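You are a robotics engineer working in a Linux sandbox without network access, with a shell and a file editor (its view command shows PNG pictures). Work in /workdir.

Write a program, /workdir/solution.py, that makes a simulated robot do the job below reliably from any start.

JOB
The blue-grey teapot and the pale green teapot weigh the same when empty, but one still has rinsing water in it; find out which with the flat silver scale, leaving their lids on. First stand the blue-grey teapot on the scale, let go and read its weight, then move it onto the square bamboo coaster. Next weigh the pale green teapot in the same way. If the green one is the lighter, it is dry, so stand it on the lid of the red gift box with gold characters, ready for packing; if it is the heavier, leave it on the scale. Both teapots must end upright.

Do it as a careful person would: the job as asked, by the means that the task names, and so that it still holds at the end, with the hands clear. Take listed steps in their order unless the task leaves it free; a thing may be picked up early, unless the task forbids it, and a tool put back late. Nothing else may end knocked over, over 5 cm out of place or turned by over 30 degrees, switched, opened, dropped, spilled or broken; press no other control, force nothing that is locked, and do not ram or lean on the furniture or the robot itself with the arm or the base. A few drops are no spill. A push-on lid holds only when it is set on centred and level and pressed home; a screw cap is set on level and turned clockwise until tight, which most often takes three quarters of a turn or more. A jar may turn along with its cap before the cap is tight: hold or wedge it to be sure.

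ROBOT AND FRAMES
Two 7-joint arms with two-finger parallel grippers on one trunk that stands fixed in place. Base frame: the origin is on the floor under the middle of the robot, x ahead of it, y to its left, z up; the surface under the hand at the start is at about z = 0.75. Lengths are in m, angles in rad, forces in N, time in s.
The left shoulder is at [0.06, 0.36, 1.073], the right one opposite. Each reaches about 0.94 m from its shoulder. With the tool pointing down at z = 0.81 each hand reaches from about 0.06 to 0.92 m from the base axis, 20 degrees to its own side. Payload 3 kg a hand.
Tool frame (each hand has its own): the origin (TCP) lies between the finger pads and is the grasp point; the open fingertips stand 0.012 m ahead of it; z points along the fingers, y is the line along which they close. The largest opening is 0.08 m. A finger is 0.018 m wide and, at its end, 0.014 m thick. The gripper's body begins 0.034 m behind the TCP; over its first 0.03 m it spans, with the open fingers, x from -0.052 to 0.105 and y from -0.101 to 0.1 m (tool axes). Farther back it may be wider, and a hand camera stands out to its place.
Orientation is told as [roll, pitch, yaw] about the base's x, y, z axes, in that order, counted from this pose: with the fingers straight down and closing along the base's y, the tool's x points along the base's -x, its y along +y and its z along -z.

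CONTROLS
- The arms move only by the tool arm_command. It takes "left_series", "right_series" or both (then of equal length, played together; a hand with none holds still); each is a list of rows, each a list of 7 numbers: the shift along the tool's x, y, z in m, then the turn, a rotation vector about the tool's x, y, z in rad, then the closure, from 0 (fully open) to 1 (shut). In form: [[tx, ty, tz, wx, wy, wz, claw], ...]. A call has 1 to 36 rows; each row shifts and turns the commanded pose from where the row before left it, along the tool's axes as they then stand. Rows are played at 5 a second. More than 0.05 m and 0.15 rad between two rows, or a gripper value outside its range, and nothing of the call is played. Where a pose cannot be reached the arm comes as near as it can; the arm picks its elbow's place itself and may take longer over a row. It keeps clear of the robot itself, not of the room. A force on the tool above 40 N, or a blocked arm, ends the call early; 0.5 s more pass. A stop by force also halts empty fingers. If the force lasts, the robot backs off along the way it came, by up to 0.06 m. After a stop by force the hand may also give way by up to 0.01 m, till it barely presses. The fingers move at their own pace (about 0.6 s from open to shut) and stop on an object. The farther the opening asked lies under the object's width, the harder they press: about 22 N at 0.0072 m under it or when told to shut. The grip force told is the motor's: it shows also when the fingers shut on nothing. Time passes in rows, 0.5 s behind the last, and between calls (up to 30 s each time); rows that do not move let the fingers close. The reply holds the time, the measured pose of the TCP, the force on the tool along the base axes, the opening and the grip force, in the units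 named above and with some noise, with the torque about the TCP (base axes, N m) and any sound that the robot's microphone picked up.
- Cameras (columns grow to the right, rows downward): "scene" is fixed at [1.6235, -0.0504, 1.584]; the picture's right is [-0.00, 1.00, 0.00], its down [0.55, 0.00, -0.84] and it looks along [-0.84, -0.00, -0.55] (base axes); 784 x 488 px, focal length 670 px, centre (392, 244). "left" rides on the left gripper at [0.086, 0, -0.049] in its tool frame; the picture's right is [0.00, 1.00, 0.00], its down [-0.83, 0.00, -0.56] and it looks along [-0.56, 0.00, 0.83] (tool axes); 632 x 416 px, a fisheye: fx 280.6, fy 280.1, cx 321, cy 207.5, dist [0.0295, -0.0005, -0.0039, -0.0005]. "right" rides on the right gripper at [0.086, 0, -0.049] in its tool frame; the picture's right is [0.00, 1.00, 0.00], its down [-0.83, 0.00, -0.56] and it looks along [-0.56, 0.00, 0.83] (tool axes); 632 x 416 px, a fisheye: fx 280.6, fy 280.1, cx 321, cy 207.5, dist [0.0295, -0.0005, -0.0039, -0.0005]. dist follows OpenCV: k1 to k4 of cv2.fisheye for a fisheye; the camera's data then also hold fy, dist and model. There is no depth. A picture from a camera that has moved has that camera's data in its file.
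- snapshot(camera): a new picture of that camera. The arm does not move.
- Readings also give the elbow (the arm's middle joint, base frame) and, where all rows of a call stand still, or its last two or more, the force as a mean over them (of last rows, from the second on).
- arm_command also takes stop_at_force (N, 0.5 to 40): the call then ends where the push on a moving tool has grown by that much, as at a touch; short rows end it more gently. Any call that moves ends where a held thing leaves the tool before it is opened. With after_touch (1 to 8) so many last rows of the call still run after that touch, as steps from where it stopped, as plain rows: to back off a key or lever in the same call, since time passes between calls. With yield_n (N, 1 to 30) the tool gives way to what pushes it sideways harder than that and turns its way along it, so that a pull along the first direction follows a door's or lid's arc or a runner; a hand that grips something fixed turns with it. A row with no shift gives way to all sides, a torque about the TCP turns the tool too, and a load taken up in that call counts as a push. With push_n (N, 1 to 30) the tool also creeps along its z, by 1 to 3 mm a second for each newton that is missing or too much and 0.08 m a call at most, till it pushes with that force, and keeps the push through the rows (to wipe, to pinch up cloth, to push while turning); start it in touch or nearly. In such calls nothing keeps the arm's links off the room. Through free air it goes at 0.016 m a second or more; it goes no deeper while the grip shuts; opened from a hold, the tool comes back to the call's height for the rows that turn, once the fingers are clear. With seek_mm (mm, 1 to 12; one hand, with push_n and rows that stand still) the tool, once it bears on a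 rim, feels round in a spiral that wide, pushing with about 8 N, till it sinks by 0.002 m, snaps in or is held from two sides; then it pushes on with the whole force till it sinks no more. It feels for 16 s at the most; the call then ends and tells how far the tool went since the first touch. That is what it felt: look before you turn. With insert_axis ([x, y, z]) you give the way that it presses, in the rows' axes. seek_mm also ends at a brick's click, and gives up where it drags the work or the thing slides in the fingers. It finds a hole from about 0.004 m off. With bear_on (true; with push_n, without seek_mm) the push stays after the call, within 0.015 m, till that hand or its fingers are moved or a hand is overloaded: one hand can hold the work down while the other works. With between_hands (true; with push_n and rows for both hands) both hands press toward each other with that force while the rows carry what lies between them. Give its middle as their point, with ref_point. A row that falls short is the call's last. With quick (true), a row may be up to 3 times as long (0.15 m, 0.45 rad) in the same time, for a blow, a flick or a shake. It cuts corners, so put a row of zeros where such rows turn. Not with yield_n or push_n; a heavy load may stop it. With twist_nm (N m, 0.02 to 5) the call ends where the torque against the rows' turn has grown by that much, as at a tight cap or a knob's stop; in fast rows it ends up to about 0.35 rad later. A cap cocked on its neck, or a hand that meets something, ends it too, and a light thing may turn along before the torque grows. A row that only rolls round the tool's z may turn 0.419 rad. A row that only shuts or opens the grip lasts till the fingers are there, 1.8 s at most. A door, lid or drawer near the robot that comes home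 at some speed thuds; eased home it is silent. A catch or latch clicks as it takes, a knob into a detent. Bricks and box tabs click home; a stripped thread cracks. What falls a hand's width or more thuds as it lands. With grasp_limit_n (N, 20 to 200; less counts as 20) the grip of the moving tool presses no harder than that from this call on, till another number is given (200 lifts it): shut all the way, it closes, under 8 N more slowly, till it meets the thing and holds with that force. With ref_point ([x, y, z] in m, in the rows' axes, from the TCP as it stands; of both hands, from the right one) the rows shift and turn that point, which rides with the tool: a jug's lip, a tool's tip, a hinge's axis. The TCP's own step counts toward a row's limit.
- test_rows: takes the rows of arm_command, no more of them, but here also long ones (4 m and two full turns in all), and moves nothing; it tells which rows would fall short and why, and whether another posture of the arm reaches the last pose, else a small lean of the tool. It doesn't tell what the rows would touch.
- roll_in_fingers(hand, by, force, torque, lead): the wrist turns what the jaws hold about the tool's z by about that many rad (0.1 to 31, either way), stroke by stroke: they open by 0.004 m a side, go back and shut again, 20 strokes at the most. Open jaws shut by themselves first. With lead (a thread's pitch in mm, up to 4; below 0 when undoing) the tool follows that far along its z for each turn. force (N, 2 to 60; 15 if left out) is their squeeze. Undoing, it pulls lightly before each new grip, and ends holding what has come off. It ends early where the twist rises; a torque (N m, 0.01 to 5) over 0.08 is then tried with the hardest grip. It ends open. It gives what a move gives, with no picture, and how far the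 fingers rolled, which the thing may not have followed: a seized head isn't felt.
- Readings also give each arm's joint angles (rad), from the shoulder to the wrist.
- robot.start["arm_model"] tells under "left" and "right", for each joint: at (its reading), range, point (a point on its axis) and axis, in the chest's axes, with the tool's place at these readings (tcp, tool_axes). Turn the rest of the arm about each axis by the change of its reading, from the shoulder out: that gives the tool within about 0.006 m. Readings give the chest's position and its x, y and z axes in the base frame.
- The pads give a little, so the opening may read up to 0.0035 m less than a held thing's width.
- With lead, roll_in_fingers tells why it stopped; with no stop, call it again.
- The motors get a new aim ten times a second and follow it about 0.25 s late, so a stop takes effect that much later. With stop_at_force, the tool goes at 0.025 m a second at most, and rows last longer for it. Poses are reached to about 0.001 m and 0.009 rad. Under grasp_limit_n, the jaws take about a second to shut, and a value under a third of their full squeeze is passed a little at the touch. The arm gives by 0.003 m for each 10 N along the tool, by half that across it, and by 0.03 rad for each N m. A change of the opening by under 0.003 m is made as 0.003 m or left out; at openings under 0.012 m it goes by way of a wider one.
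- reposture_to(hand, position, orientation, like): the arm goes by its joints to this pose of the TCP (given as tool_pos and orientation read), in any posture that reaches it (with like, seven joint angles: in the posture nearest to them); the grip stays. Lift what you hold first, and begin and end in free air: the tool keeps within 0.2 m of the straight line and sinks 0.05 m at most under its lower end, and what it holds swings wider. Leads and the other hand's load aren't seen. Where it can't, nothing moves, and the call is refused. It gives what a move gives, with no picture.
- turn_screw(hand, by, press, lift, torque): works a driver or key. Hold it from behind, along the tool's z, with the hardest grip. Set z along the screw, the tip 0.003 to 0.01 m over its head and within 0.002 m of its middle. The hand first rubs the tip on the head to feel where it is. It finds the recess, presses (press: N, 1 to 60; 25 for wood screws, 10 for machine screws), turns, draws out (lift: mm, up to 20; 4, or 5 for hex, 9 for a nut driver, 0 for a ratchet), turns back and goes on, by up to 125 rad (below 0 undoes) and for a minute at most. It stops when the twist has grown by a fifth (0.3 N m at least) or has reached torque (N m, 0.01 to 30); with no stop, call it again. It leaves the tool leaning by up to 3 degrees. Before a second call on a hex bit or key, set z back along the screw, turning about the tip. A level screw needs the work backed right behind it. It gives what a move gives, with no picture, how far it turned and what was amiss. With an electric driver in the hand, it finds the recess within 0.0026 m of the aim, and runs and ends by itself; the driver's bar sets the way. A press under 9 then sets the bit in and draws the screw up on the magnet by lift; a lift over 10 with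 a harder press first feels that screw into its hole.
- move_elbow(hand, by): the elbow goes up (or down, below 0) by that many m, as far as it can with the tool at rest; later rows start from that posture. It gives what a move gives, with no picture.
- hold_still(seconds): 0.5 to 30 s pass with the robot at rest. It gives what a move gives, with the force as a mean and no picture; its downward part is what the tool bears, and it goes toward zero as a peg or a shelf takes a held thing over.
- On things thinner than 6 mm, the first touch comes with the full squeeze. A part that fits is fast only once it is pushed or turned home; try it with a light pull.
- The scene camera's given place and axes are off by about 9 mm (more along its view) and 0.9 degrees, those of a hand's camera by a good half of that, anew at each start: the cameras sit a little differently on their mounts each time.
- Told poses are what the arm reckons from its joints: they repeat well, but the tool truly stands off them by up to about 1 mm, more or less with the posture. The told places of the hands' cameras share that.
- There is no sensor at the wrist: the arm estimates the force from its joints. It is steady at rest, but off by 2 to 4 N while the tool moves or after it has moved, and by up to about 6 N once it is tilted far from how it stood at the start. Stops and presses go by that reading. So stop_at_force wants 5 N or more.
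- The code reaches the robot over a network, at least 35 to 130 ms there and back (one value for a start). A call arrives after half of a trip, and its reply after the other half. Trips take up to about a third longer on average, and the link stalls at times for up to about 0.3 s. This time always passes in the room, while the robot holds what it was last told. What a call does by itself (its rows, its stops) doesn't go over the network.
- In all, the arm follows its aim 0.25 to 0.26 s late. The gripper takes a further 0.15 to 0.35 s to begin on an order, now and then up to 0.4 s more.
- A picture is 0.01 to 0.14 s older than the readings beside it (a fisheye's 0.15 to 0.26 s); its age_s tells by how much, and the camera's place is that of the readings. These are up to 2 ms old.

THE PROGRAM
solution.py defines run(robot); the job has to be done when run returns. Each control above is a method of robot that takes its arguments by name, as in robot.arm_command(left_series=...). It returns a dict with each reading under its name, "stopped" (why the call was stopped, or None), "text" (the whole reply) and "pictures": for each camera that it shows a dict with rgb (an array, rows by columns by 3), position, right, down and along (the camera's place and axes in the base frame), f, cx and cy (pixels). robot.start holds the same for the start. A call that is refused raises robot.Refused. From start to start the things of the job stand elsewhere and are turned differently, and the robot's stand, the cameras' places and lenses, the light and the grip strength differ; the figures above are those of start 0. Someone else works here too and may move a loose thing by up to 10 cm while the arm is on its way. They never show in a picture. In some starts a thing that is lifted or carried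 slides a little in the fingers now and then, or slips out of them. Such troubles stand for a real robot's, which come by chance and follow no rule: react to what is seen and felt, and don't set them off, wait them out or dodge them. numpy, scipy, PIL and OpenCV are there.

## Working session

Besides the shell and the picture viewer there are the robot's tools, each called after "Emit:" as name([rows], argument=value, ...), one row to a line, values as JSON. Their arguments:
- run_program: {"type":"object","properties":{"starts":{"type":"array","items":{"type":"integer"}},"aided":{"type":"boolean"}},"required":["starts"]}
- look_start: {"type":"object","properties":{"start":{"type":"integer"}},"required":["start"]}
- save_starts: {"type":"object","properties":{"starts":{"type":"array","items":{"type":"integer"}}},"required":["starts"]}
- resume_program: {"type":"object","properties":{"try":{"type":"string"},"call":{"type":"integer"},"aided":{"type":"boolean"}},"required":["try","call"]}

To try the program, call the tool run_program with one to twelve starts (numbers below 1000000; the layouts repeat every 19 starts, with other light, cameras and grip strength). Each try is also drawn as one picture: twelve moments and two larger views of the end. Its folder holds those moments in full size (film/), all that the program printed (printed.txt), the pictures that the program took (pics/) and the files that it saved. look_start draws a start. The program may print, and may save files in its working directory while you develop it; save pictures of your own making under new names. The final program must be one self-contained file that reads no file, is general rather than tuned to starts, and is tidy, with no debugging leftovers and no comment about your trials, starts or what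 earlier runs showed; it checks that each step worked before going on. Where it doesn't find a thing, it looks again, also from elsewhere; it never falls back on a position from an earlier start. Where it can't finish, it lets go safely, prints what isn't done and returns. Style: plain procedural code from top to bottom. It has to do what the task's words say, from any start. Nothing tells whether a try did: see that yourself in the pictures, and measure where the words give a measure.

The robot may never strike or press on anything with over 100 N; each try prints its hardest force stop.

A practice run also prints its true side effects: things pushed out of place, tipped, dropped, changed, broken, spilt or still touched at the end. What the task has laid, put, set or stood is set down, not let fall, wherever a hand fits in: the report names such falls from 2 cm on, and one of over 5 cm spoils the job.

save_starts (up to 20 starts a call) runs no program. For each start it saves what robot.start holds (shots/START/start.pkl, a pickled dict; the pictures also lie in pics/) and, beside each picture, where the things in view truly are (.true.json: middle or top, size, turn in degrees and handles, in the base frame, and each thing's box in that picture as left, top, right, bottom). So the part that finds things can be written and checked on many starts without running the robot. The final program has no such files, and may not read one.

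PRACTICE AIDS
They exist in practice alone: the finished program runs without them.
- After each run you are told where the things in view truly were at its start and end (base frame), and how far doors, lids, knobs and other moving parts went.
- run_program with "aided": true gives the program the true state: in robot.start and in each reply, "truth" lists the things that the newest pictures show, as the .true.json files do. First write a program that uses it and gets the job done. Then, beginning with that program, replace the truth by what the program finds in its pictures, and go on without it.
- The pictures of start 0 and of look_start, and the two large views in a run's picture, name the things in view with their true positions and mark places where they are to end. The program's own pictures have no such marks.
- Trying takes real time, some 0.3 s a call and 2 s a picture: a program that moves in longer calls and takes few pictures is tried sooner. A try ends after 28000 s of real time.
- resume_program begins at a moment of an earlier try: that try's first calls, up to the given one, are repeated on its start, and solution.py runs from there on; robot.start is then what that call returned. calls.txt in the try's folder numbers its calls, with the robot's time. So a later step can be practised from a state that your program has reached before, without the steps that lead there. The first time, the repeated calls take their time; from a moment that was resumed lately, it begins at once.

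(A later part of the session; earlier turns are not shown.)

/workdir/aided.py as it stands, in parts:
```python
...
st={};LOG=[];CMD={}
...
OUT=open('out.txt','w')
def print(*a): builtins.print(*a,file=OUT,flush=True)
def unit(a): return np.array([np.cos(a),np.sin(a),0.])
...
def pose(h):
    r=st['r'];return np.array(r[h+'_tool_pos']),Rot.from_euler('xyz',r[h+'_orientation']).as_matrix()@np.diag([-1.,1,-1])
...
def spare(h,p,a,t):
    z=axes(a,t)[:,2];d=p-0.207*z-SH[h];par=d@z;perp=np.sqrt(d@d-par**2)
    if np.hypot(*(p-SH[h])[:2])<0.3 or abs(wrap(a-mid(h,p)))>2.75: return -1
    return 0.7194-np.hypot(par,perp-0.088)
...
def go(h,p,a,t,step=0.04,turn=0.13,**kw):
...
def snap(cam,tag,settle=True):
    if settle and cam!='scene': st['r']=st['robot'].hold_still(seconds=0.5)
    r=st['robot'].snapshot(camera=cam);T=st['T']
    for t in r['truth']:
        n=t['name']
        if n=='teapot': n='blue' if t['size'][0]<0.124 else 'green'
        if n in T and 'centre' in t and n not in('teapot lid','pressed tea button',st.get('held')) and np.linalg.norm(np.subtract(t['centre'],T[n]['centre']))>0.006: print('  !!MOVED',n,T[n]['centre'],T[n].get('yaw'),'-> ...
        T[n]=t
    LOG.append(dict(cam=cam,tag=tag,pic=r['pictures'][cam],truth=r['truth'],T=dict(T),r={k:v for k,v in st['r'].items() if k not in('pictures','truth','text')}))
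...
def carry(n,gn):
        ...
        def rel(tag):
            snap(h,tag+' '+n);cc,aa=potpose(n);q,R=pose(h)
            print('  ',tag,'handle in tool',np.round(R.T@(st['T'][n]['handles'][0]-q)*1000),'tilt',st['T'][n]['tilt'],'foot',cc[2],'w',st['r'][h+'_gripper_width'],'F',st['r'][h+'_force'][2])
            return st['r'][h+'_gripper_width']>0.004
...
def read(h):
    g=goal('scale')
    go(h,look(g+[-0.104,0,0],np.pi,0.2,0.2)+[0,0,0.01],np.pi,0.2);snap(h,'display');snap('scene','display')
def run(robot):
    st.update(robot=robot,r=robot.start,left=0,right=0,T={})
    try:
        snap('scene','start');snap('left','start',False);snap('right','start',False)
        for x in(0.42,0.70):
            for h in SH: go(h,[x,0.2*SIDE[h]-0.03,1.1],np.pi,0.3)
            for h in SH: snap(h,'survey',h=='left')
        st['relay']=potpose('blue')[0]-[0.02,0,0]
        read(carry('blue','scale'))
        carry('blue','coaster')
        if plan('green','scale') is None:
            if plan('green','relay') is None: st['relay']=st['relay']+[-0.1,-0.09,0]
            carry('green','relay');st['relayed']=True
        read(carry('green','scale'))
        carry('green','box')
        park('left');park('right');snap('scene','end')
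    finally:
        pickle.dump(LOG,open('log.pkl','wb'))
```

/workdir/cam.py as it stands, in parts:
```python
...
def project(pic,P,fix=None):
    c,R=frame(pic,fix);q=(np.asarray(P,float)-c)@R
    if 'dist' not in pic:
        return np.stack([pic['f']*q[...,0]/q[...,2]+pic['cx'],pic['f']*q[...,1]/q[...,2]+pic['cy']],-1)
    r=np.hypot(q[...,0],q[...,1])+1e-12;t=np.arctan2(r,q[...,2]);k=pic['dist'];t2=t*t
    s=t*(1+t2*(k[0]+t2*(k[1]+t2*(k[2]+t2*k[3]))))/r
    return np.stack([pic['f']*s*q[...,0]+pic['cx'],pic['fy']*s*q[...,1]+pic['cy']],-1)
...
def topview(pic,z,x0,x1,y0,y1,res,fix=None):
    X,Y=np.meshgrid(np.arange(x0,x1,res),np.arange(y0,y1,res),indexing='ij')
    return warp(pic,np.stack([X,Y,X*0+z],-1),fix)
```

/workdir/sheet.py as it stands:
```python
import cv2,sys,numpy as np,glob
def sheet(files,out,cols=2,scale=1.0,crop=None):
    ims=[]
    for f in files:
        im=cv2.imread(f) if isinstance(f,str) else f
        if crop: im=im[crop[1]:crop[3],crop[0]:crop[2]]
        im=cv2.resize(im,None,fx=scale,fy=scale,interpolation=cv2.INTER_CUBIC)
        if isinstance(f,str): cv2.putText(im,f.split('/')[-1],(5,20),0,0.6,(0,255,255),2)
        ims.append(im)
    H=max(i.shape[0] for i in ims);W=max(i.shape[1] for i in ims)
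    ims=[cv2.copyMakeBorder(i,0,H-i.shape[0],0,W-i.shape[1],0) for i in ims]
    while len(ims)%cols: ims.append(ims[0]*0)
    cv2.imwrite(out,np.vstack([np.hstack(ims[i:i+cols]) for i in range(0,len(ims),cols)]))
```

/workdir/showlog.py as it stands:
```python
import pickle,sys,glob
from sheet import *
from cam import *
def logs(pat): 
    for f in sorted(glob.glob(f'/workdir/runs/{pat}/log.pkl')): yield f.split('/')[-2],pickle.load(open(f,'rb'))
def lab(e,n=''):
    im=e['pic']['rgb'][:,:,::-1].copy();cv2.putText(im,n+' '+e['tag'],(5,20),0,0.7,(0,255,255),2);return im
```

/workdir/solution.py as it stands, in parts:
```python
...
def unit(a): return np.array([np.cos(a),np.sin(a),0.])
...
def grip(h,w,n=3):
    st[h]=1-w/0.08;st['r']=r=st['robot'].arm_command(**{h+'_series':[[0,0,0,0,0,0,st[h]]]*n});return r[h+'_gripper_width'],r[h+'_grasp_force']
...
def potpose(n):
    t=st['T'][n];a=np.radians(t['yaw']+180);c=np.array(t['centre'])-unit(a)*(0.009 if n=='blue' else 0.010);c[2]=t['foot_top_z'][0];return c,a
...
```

View /workdir/runs/007_start29/film.png

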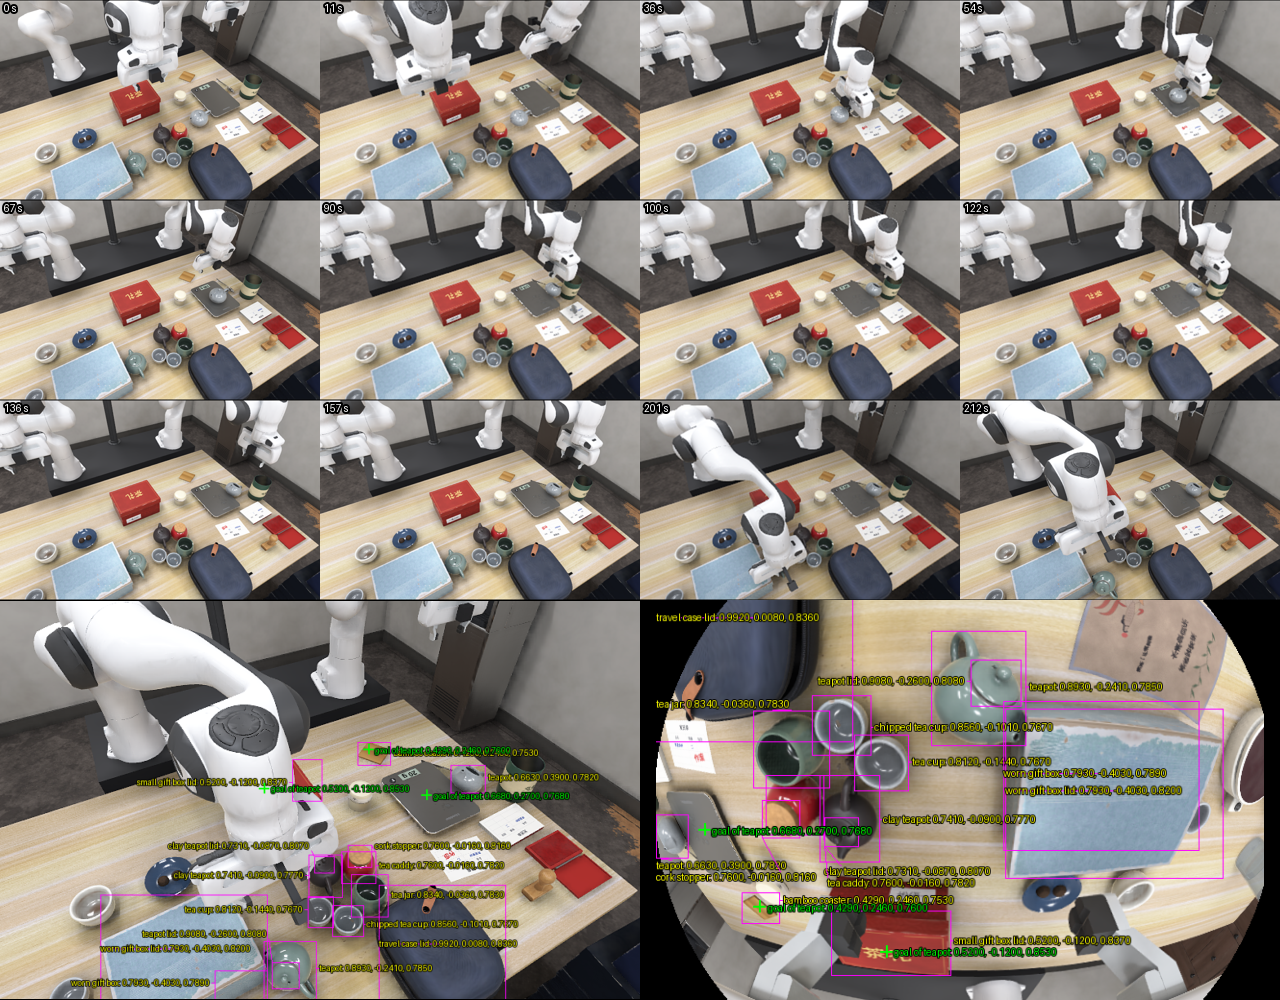

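```bash
cd /workdir; sed -i "s/('teapot lid','pressed tea button',st.get('held'))/('teapot lid','pressed tea button','tea cup',st.get('held'))/" aided.py; head -22 runs/007_start29/out.txt | cut -c1-210 | sed 's/handle in tool//'; python3 -c "
from showlog import *
for n,L in list(logs('007_start3'))+list(logs('007_start29'))+list(logs('007_start13')):
    print(n,[(e['tag'],e['r']['clock']) for i,e in enumerate(L) if any(x['tag']=='lost' for x in L[i:i+5])][:5])
"; awk '$2>135 && $2<148' runs/007_start3/calls.txt | tr '\n' ';'; echo; awk '$2>78 && $2<92' runs/007_start29/calls.txt | tr '\n' ';'
```

```text
CARRY blue scale left tilt 0.0 b 90 [0.73 0.11 0.75]
  grip (0.0092, 29.6) h 0.0443
   shut  [10.  0. 10.] tilt 0 foot 0.75 w 0.0092 F 0.1
   lift  [10.  0. 11.] tilt 0 foot 0.775 w 0.0092 F -4.3
   high  [11.  0. 10.] tilt 5 foot 0.87 w 0.0092 F -3.9
   over  [11. -0.  9.] tilt 5 foot 0.871 w 0.0092 F -2.7
   low  [10. -0. 10.] tilt 5 foot 0.784 w 0.0092 F -1.6
  go left [0.668 0.325 0.804] err [-0.0008  0.      0.0086] [-0.4, -1.2, -1.1] 0.0091 stopped in row 10 (left hand): the force on the tool changed by as much as was asked; the commanded pose now l []
   open  [10. -0. 11.] tilt 0 foot 0.768 w 0.0281 F 0.8
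  placed [-0.001  0.     0.   ] 0
CARRY blue coaster left tilt 0.0 b 90 [0.667 0.27  0.768]
  grip (0.0093, 28.9) h 0.0442
   shut  [10. -0. 10.] tilt 0 foot 0.768 w 0.0093 F 0.8
   lift  [10.  1. 10.] tilt 0 foot 0.793 w 0.0093 F -4.5
  go left [0.667 0.325 0.924] err [ 0.0002 -0.0005 -0.0132] [-1.3, -0.7, -1.8] 0.0 stopped in row 7 (left hand): the held thing left the tool; the commanded pose is now the measured one []
  !!MOVED teaspoon [0.595, 0.39, 0.757] 0.0 -> [0.581, 0.383, 0.757] 24.0 at high blue 90.7
   high  [116.  -5. 148.] tilt 28 foot 0.729 w 0.0 F -1.4
  !!LOST {'name': 'teapot', 'centre': [0.663, 0.388, 0.782], 'size': [0.121, 0.085, 0.056], 'yaw': -89.0, 'tilt': 28, 'foot_top_z': [0.729, 0.835], 'handles': [[0.662, 0.44, 0.762]]}
  go left [0.661 0.436 0.833] err [ 0.0069 -0.0133  0.038 ] [-2.7, -0.1, 3.6] 0.0273 stopped in row 6 (left hand): the force on the tool passed its limit at 43 N (the readings are from after the  []
  !!MOVED tea tin [0.706, 0.452, 0.805] -91.0 -> [0.712, 0.46, 0.805] -91.0 at pre blue 102.4
  go left [0.661 0.436 0.803] err [ 0.0092 -0.0122  0.0681] [-4.0, -0.4, 5.4] 0.0272 stopped in row 2 (left hand): the force on the tool passed its limit at 41 N (the readings are from after the  []
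  go left [0.661 0.436 0.773] err [ 0.0096 -0.0119  0.099 ] [-2.3, -0.7, 2.7] 0.0274 stopped in row 3 (left hand): the force on the tool changed by as much as was asked; the commanded pose now li []
007_start3 [('down green', 140.9), ('shut green', 144.2), ('lift green', 147.6), ('high green', 150.6), ('lost', 154.4)]
007_start29 [('down blue', 81.4), ('shut blue', 84.5), ('lift blue', 87.8), ('high blue', 90.7), ('lost', 94.7)]
007_start13 [('down green', 136.6), ('shut green', 139.8), ('lift green', 143.2), ('high green', 145.9), ('lost', 149.6)]
104 135.8 s hold_still;105 135.9 s snapshot;106 136.9 s arm_command;107 139.8 s arm_command;108 140.9 s hold_still;109 141.0 s snapshot;110 143.0 s arm_command;111 144.2 s hold_still;112 144.3 s snapshot;113 146.5 s arm_command;114 147.6 s hold_still;115 147.8 s snapshot;
67 80.4 s arm_command;68 81.4 s hold_still;69 81.5 s snapshot;70 83.5 s arm_command;71 84.5 s hold_still;72 84.6 s snapshot;73 86.7 s arm_command;74 87.8 s hold_still;75 87.8 s snapshot;76 89.6 s arm_command;77 90.7 s hold_still;78 90.8 s snapshot;
```

```bash
cd /workdir; python3 - <<'E'
s=open('aided.py').read()
s=s[:s.index('def run(robot)')].replace("def print(*a): builtins.print(*a,file=OUT,flush=True)","")
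s+='''
def run(robot):
    st.update(robot=robot,r=robot.hold_still(seconds=0.5),left=0,right=0,T={})
    h='left' if 0.004<st['r']['left_gripper_width']<0.012 else 'right';st[h]=1
    n='blue' if h=='left' else 'green';st['held']=n
    snap('scene','a');print(st['T'][n])
    p,R=pose(h);a=np.arctan2(R[1,0],R[0,0]);t=np.arcsin(R[2,0])
    r=go(h,p+[0,0,0.1],a,t,step=0.003);print(r['clock'],pose(h)[0]-p,r[h+'_gripper_width'],r[h+'_grasp_force']);print([(k,r[k]) for k in r if not k.startswith(('left','right','truth','text','pic','chest'))])
    snap(h,'b',False);print(st['T'][n])
    snap(h,'b');print(st['T'][n])
'''
open('solution.py','w').write(s)
E
```

```text
(no output)
```

Emit:
resume_program(try="007_start29", call=75, aided=true)

```text
start 29: the program ran to its end; ended at 94 s after 6 calls; force stops 0; side effects: none; picture: runs/008_start29/film.png
truly, at the start (base frame, m): teapot middle [0.73, 0.119, 0.778], turned -90.0 degrees; tea scale pan top [0.668, 0.27, 0.768], turned -90.0 degrees; bamboo coaster middle [0.429, 0.246, 0.753], turned -148.0 degrees; teapot middle [0.808, -0.24, 0.779], turned -178.0 degrees; small gift box lid middle [0.52, -0.12, 0.837], turned -90.0 degrees; clay teapot lid middle [0.731, -0.087, 0.807], turned -90.0 degrees; cork stopper middle [0.76, -0.016, 0.816], turned -90.0 degrees; clay teapot middle [0.741, -0.09, 0.777], turned 164.0 degrees; teapot lid middle [0.798, -0.24, 0.812], turned -18.0 degrees; tea caddy middle [0.76, -0.016, 0.782], turned -90.0 degrees; tea cup middle [0.812, -0.144, 0.767], turned -90.0 degrees; tea jar middle [0.834, -0.036, 0.783], turned -90.0 degrees; small gift box middle [0.52, -0.12, 0.798], turned -90.0 degrees; chipped tea cup middle [0.856, -0.101, 0.767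], turned -90.0 degrees; teapot lid middle [0.73, 0.11, 0.81], turned -19.0 degrees; dial middle [0.58, 0.1, 0.798], turned to 0.0 degrees (shut 0.0, open 355.0)
truly, at the end (base frame, m): teapot middle [0.667, 0.334, 0.796], turned -93.0 degrees; tea scale pan top [0.668, 0.27, 0.768], turned -90.0 degrees; bamboo coaster middle [0.429, 0.246, 0.753], turned -148.0 degrees; teapot middle [0.808, -0.24, 0.779], turned -178.0 degrees; small gift box lid middle [0.52, -0.12, 0.837], turned -90.0 degrees; teapot lid middle [0.666, 0.324, 0.828], turned -32.0 degrees; tea scale middle [0.65, 0.27, 0.759], turned -90.0 degrees; teaspoon middle [0.595, 0.39, 0.757], turned 0.0 degrees; tea tin middle [0.705, 0.45, 0.805], turned -90.0 degrees; tea scale tare button middle [0.564, 0.215, 0.769], slid to -0.0 (shut 0.0, open 0.002); order pad middle [0.822, 0.39, 0.755], turned -88.0 degrees; old order slip middle [0.84, 0.225, 0.75], its own corners [[0.804, 0.296, 0.75], [0.786, 0.167, 0.75], [0.876, 0.154, 0.75], [0.894, 0.283, 0.75]], 100% lying open; dial middle [0.58, 0.1, 0.798], turned to 0.0 degrees (shut 0.0, open 355.0); tea timer middle [0.58, 0.1, 0.767], turned -90.0 degrees; ink pad middle [0.924, 0.42, 0.757], turned -90.0 degrees; rubber stamp middle [0.98, 0.3, 0.789], turned -90.0 degrees
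truly, parts that move: dial turns from 0 (shut) to 355 (open) degrees: 0 at the start, 0 to 0 on the way, 0 at the end; tea scale tare button slides from 0 (shut) to 2 (open) mm: -0 at the start, -0 to -0 on the way, -0 at the end
{'name': 'teapot', 'centre': [0.667, 0.279, 0.821], 'size': [0.121, 0.085, 0.056], 'yaw': -90.0, 'tilt': 0, 'foot_top_z': [0.793, 0.849], 'handles': [[0.668, 0.335, 0.827]]}
  go left [0.668 0.325 0.937] err [-0.0008 -0.0002 -0.0561] [-0.2, 0.1, -1.5] 0.0 stopped in row 17 (left hand): the held thing left the tool; the commanded pose is now the measured one []
92.6 [-0.0008 -0.0002  0.0439] 0.0 22.2
[('stopped', 'stopped in row 17 (left hand): the held thing left the tool; the commanded pose is now the measured one'), ('clock', 92.6), ('stopped in row 17 (left hand)', 'the held thing left the tool; the commanded pose is now the measured one')]
{'name': 'teapot', 'centre': [0.66, 0.35, 0.8], 'size': [0.121, 0.085, 0.056], 'yaw': -97.0, 'tilt': 28, 'foot_top_z': [0.741, 0.859], 'handles': [[0.664, 0.403, 0.785]]}
{'name': 'teapot', 'centre': [0.667, 0.334, 0.796], 'size': [0.121, 0.085, 0.056], 'yaw': -93.0, 'tilt': 0, 'foot_top_z': [0.768, 0.824], 'handles': [[0.671, 0.389, 0.802]]}
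```

```bash
cd /workdir; python3 - <<'E'
s=open('solution.py').read()
s=s[:s.index('def run(robot)')]
s+='''
def run(robot):
    st.update(robot=robot,r=robot.hold_still(seconds=0.5),left=0,right=0,T={})
    h='left' if st['r']['left_tool_pos'][2]<0.9 else 'right';st[h]=0.65
    n='blue' if h=='left' else 'green';st['held']=n
    snap('scene','a');c,a=potpose(n)
    p=c+unit(a)*0.053+[0,0,0.037];t=0
    go(h,p,a,t,step=0.002,stop_at_force=7);print(grip(h,0,5),pose(h)[0]-c)
    r=go(h,p+[0,0,0.13],a,t,step=0.004);print(r['clock'],pose(h)[0]-p,r[h+'_gripper_width'],r[h+'_grasp_force'])
    snap(h,'b',False);print(st['T'][n])
    snap(h,'b');print(st['T'][n])
'''
open('solution.py','w').write(s)
E
python3 -c "
from showlog import *
for n,L in list(logs('006_start0')):
    print(n,[(e['tag'],e['r']['clock']) for i,e in enumerate(L) if any(x['tag']=='lost' for x in L[i:i+5])][:5])
"; awk '$2>180 && $2<190' runs/006_start0/calls.txt | tr '\n' ';'
```

```text
006_start0 [('down green', 183.6), ('shut green', 186.6), ('lift green', 189.9), ('high green', 192.7), ('lost', 196.3)]
150 182.5 s arm_command;151 183.6 s hold_still;152 183.6 s snapshot;153 185.6 s arm_command;154 186.6 s hold_still;155 186.7 s snapshot;156 188.9 s arm_command;157 189.9 s hold_still;
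```

Emit:
resume_program(try="007_start29", call=69, aided=true)

```text
start 29: the program ran to its end; ended at 96 s after 8 calls; force stops 0; side effects: grey teapot tipped; spilled 29 ml or g; grey teapot is still touched; something was spilt; picture: runs/009_start29/film.png
truly, at the start (base frame, m): teapot middle [0.73, 0.119, 0.778], turned -90.0 degrees; tea scale pan top [0.668, 0.27, 0.768], turned -90.0 degrees; bamboo coaster middle [0.429, 0.246, 0.753], turned -148.0 degrees; teapot middle [0.808, -0.24, 0.779], turned -178.0 degrees; small gift box lid middle [0.52, -0.12, 0.837], turned -90.0 degrees; clay teapot lid middle [0.731, -0.087, 0.807], turned -90.0 degrees; cork stopper middle [0.76, -0.016, 0.816], turned -90.0 degrees; clay teapot middle [0.741, -0.09, 0.777], turned 164.0 degrees; teapot lid middle [0.798, -0.24, 0.812], turned -18.0 degrees; tea caddy middle [0.76, -0.016, 0.782], turned -90.0 degrees; tea cup middle [0.812, -0.144, 0.767], turned -90.0 degrees; tea jar middle [0.834, -0.036, 0.783], turned -90.0 degrees; small gift box middle [0.52, -0.12, 0.798], turned -90.0 degrees; chipped tea cup middle [0.856, -0.101, 0.767], turned -90.0 degrees; teapot lid middle [0.73, 0.11, 0.81], turned -19.0 degrees; dial middle [0.58, 0.1, 0.798], turned to 0.0 degrees (shut 0.0, open 355.0)
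truly, at the end (base frame, m): teapot middle [0.666, 0.319, 0.866], turned -93.0 degrees; tea scale pan top [0.668, 0.27, 0.768], turned -90.0 degrees; bamboo coaster middle [0.429, 0.246, 0.753], turned -148.0 degrees; teapot middle [0.808, -0.24, 0.779], turned -178.0 degrees; small gift box lid middle [0.52, -0.12, 0.837], turned -90.0 degrees; teapot lid middle [0.666, 0.285, 0.864], turned -5.0 degrees; tea scale middle [0.65, 0.27, 0.759], turned -90.0 degrees; tea tin middle [0.707, 0.452, 0.805], turned -90.0 degrees; teaspoon middle [0.595, 0.39, 0.757], turned 0.0 degrees; tea scale tare button middle [0.564, 0.215, 0.769], slid to -0.0 (shut 0.0, open 0.002); order pad middle [0.822, 0.39, 0.755], turned -88.0 degrees; old order slip middle [0.84, 0.225, 0.75], its own corners [[0.804, 0.296, 0.75], [0.786, 0.167, 0.75], [0.876, 0.154, 0.75], [0.894, 0.283, 0.75]], 100% lying open; dial middle [0.58, 0.1, 0.798], turned to 0.0 degrees (shut 0.0, open 355.0); tea timer middle [0.58, 0.1, 0.767], turned -90.0 degrees; ink pad middle [0.924, 0.42, 0.757], turned -90.0 degrees; rubber stamp middle [0.98, 0.3, 0.789], turned -90.0 degrees
truly, parts that move: dial turns from 0 (shut) to 355 (open) degrees: 0 at the start, 0 to 0 on the way, 0 at the end; tea scale tare button slides from 0 (shut) to 2 (open) mm: -0 at the start, -0 to -0 on the way, -0 at the end
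(0.0073, 28.5) [-0.0004  0.0534  0.0371]
94.3 [-1.000e-04  8.000e-04  1.298e-01] 0.0069 28.6
{'name': 'teapot', 'centre': [0.666, 0.319, 0.866], 'size': [0.121, 0.085, 0.056], 'yaw': -93.0, 'tilt': 73, 'foot_top_z': [0.8, 0.933], 'handles': [[0.667, 0.329, 0.921]]}
{'name': 'teapot', 'centre': [0.666, 0.319, 0.866], 'size': [0.121, 0.085, 0.056], 'yaw': -93.0, 'tilt': 73, 'foot_top_z': [0.8, 0.933], 'handles': [[0.667, 0.329, 0.921]]}
```

```bash
cd /workdir; sed -i 's/p=c+unit(a)\*0.053+\[0,0,0.037\]/p=c+unit(a)*0.049+[0,0,0.051]/' solution.py; sed -i "s/    go(h,p,a,t,step=0.002,stop_at_force=7)/    go(h,p,a,t,step=0.002)/" solution.py; tail -8 solution.py | head -3
```

```text
    h='left' if st['r']['left_tool_pos'][2]<0.9 else 'right';st[h]=0.65
    n='blue' if h=='left' else 'green';st['held']=n
    snap('scene','a');c,a=potpose(n)
```

Emit:
resume_program(try="007_start29", call=69, aided=true)

```text
start 29: the program ran to its end; ended at 96 s after 8 calls; force stops 0; side effects: grey teapot is still touched; picture: runs/010_start29/film.png
truly, at the start (base frame, m): teapot middle [0.73, 0.119, 0.778], turned -90.0 degrees; tea scale pan top [0.668, 0.27, 0.768], turned -90.0 degrees; bamboo coaster middle [0.429, 0.246, 0.753], turned -148.0 degrees; teapot middle [0.808, -0.24, 0.779], turned -178.0 degrees; small gift box lid middle [0.52, -0.12, 0.837], turned -90.0 degrees; clay teapot lid middle [0.731, -0.087, 0.807], turned -90.0 degrees; cork stopper middle [0.76, -0.016, 0.816], turned -90.0 degrees; clay teapot middle [0.741, -0.09, 0.777], turned 164.0 degrees; teapot lid middle [0.798, -0.24, 0.812], turned -18.0 degrees; tea caddy middle [0.76, -0.016, 0.782], turned -90.0 degrees; tea cup middle [0.812, -0.144, 0.767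], turned -90.0 degrees; tea jar middle [0.834, -0.036, 0.783], turned -90.0 degrees; small gift box middle [0.52, -0.12, 0.798], turned -90.0 degrees; chipped tea cup middle [0.856, -0.101, 0.767], turned -90.0 degrees; teapot lid middle [0.73, 0.11, 0.81], turned -19.0 degrees; dial middle [0.58, 0.1, 0.798], turned to 0.0 degrees (shut 0.0, open 355.0)
truly, at the end (base frame, m): teapot middle [0.668, 0.279, 0.925], turned -90.0 degrees; tea scale pan top [0.668, 0.27, 0.768], turned -90.0 degrees; bamboo coaster middle [0.429, 0.246, 0.753], turned -148.0 degrees; teapot middle [0.808, -0.24, 0.779], turned -178.0 degrees; small gift box lid middle [0.52, -0.12, 0.837], turned -90.0 degrees; teapot lid middle [0.668, 0.27, 0.957], turned -19.0 degrees; tea scale middle [0.65, 0.27, 0.759], turned -90.0 degrees; tea tin middle [0.705, 0.45, 0.805], turned -90.0 degrees; teaspoon middle [0.595, 0.39, 0.757], turned 0.0 degrees; tea scale tare button middle [0.564, 0.215, 0.769], slid to -0.0 (shut 0.0, open 0.002); order pad middle [0.822, 0.39, 0.755], turned -88.0 degrees; old order slip middle [0.84, 0.225, 0.75], its own corners [[0.804, 0.296, 0.75], [0.786, 0.167, 0.75], [0.876, 0.154, 0.75], [0.894, 0.283, 0.75]], 100% lying open; dial middle [0.58, 0.1, 0.798], turned to 0.0 degrees (shut 0.0, open 355.0); tea timer middle [0.58, 0.1, 0.767], turned -90.0 degrees; ink pad middle [0.924, 0.42, 0.757], turned -90.0 degrees; tasting bowl middle [0.59, -0.54, 0.773], turned -90.0 degrees
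truly, parts that move: dial turns from 0 (shut) to 355 (open) degrees: 0 at the start, 0 to 0 on the way, 0 at the end; tea scale tare button slides from 0 (shut) to 2 (open) mm: -0 at the start, -0 to -0 on the way, -0 at the end
(0.0092, 28.9) [-0.0002  0.0494  0.0513]
94.5 [0.0003 0.     0.1297] 0.0092 29.1
{'name': 'teapot', 'centre': [0.667, 0.279, 0.925], 'size': [0.121, 0.085, 0.056], 'yaw': -90.0, 'tilt': 0, 'foot_top_z': [0.897, 0.953], 'handles': [[0.667, 0.334, 0.932]]}
{'name': 'teapot', 'centre': [0.668, 0.279, 0.925], 'size': [0.121, 0.085, 0.056], 'yaw': -90.0, 'tilt': 0, 'foot_top_z': [0.897, 0.953], 'handles': [[0.667, 0.334, 0.931]]}
```

```bash
cd /workdir
cat > colstat.py <<'E'
from showlog import *
def chroma(rgb):
    l=np.log(rgb.astype(np.float32)+8);return np.stack([l[...,0]-l[...,2],l[...,1]-(l[...,0]+l[...,2])/2,l.mean(-1)],-1)
import collections
R=collections.defaultdict(list);ims=[]
for n,L in logs('00[67]*'):
    for e in L:
        p=e['pic'];T=e['T']
        if e['tag']=='survey':
            im=topview(p,0.75,0.25,0.95,-0.45,0.42,0.004);ok=im.max(-1)>0
            c=chroma(im)[ok];ref=np.median(c,0)
            for _ in range(3): ref=np.median(c[(abs(c[:,0]-ref[0])<0.25)&(c[:,2]>ref[2]-0.3)],0)
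            R['ref'].append(ref[None])
            t=c[(abs(c[:,0]-ref[0])<0.3)&(c[:,2]>ref[2]-0.3)]-ref;R['table'].append(t[::20])
            def add(k,ctr,z,r):
                uv=project(p,np.r_[ctr[:2],z])
                if 60<uv[0]<570 and 20<uv[1]<270: R[k].append(chroma(topview(p,z,ctr[0]-r,ctr[0]+r,ctr[1]-r,ctr[1]+r,r/6)).reshape(-1,3)-ref)
            add('blue',np.array(T['blue']['centre'])-[0,.009,0],0.785,0.024);add('green',np.array(T['green']['centre'])-[.01,0,0],0.785,0.024)
            add('scale',T['tea scale pan']['top'],0.768,0.06);add('disp',np.array(T['tea scale pan']['top'])-[.104,0,0],0.768,0.008)
            add('coaster',T['bamboo coaster']['centre'],0.757,0.02);add('box',T['small gift box lid']['centre'],0.85,0.06)
            for k,z,r in(('worn gift box lid',.832,.06),('dial',.807,.015),('tea cup',.77,.015),('tea jar',.8,.02),('clay teapot',.785,.02)):
                if k in T: add(k,T[k]['centre'],z,r)
        if e['tag']=='display' and e['cam']!='scene':
            c=np.array(T['tea scale pan']['top'])-[.104,0,0]
            ims.append(topview(p,0.768,c[0]-.025,c[0]+.025,c[1]-.045,c[1]+.045,0.0004)[::-1,::-1,::-1].copy())
np.set_printoptions(precision=2,suppress=True,linewidth=200)
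for k,v in R.items():
    m=np.array([np.median(x,0) for x in v]);a=np.concatenate(v)
    print(f'{k:18s}',len(v),'px',*[np.percentile(a[:,i],[5,50,95]) for i in range(3)],'med range',m.min(0),m.max(0))
sheet(ims,'v/a.png',6)
E
python3 colstat.py
```

```text
ref                44 px [0.15 0.26 0.34] [0.01 0.04 0.05] [5.03 5.19 5.31] med range [0.11 0.   5.01] [0.34 0.05 5.4 ]
table              44 px [-0.24 -0.    0.12] [-0.03 -0.    0.04] [-0.25  0.    0.28] med range [-0.01 -0.   -0.01] [0.   0.   0.01]
disp               35 px [-0.26 -0.22 -0.16] [-0.01  0.04  0.08] [-0.74 -0.15  0.08] med range [-0.25  0.02 -0.44] [-0.19  0.05  0.07]
coaster            24 px [0.33 0.54 0.69] [0.03 0.08 0.12] [-0.52 -0.36 -0.19] med range [ 0.31  0.03 -0.46] [ 0.62  0.11 -0.17]
box                37 px [0.31 0.78 0.92] [-0.5  -0.44  0.03] [-1.02 -0.66 -0.06] med range [ 0.67 -0.47 -0.82] [ 0.88 -0.41 -0.55]
blue               22 px [-0.29 -0.27 -0.23] [-0.04 -0.03 -0.01] [-0.29 -0.05  0.21] med range [-0.28 -0.04 -0.27] [-0.25 -0.02  0.  ]
green              22 px [-0.33 -0.29 -0.23] [0.   0.04 0.07] [-0.58 -0.28  0.13] med range [-0.31  0.03 -0.38] [-0.27  0.05 -0.15]
scale              19 px [-0.22 -0.17 -0.11] [-0.04 -0.02 -0.01] [-0.52 -0.33  0.04] med range [-0.21 -0.03 -0.53] [-0.11 -0.02 -0.12]
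dial               24 px [-0.2  -0.09 -0.06] [-0.01  0.01  0.03] [0.13 0.23 0.33] med range [-0.22 -0.01  0.12] [-0.06  0.03  0.33]
tea cup            22 px [-0.3  -0.27 -0.21] [-0.05 -0.03 -0.01] [-0.89 -0.43  0.13] med range [-0.29 -0.04 -0.6 ] [-0.24 -0.02 -0.29]
clay teapot        22 px [-0.22 -0.18 -0.09] [-0.09 -0.06 -0.03] [-1.28 -0.93 -0.52] med range [-0.19 -0.08 -1.14] [-0.15 -0.05 -0.82]
worn gift box lid  6 px [-0.47 -0.45 -0.4 ] [-0.02 -0.01  0.01] [0.   0.09 0.18] med range [-0.46 -0.01  0.04] [-0.44  0.    0.14]
tea jar            6 px [-0.33 -0.22 -0.02] [-0.01  0.08  0.18] [-2.23 -1.57 -0.39] med range [-0.27  0.06 -1.96] [-0.13  0.1  -1.37]
```

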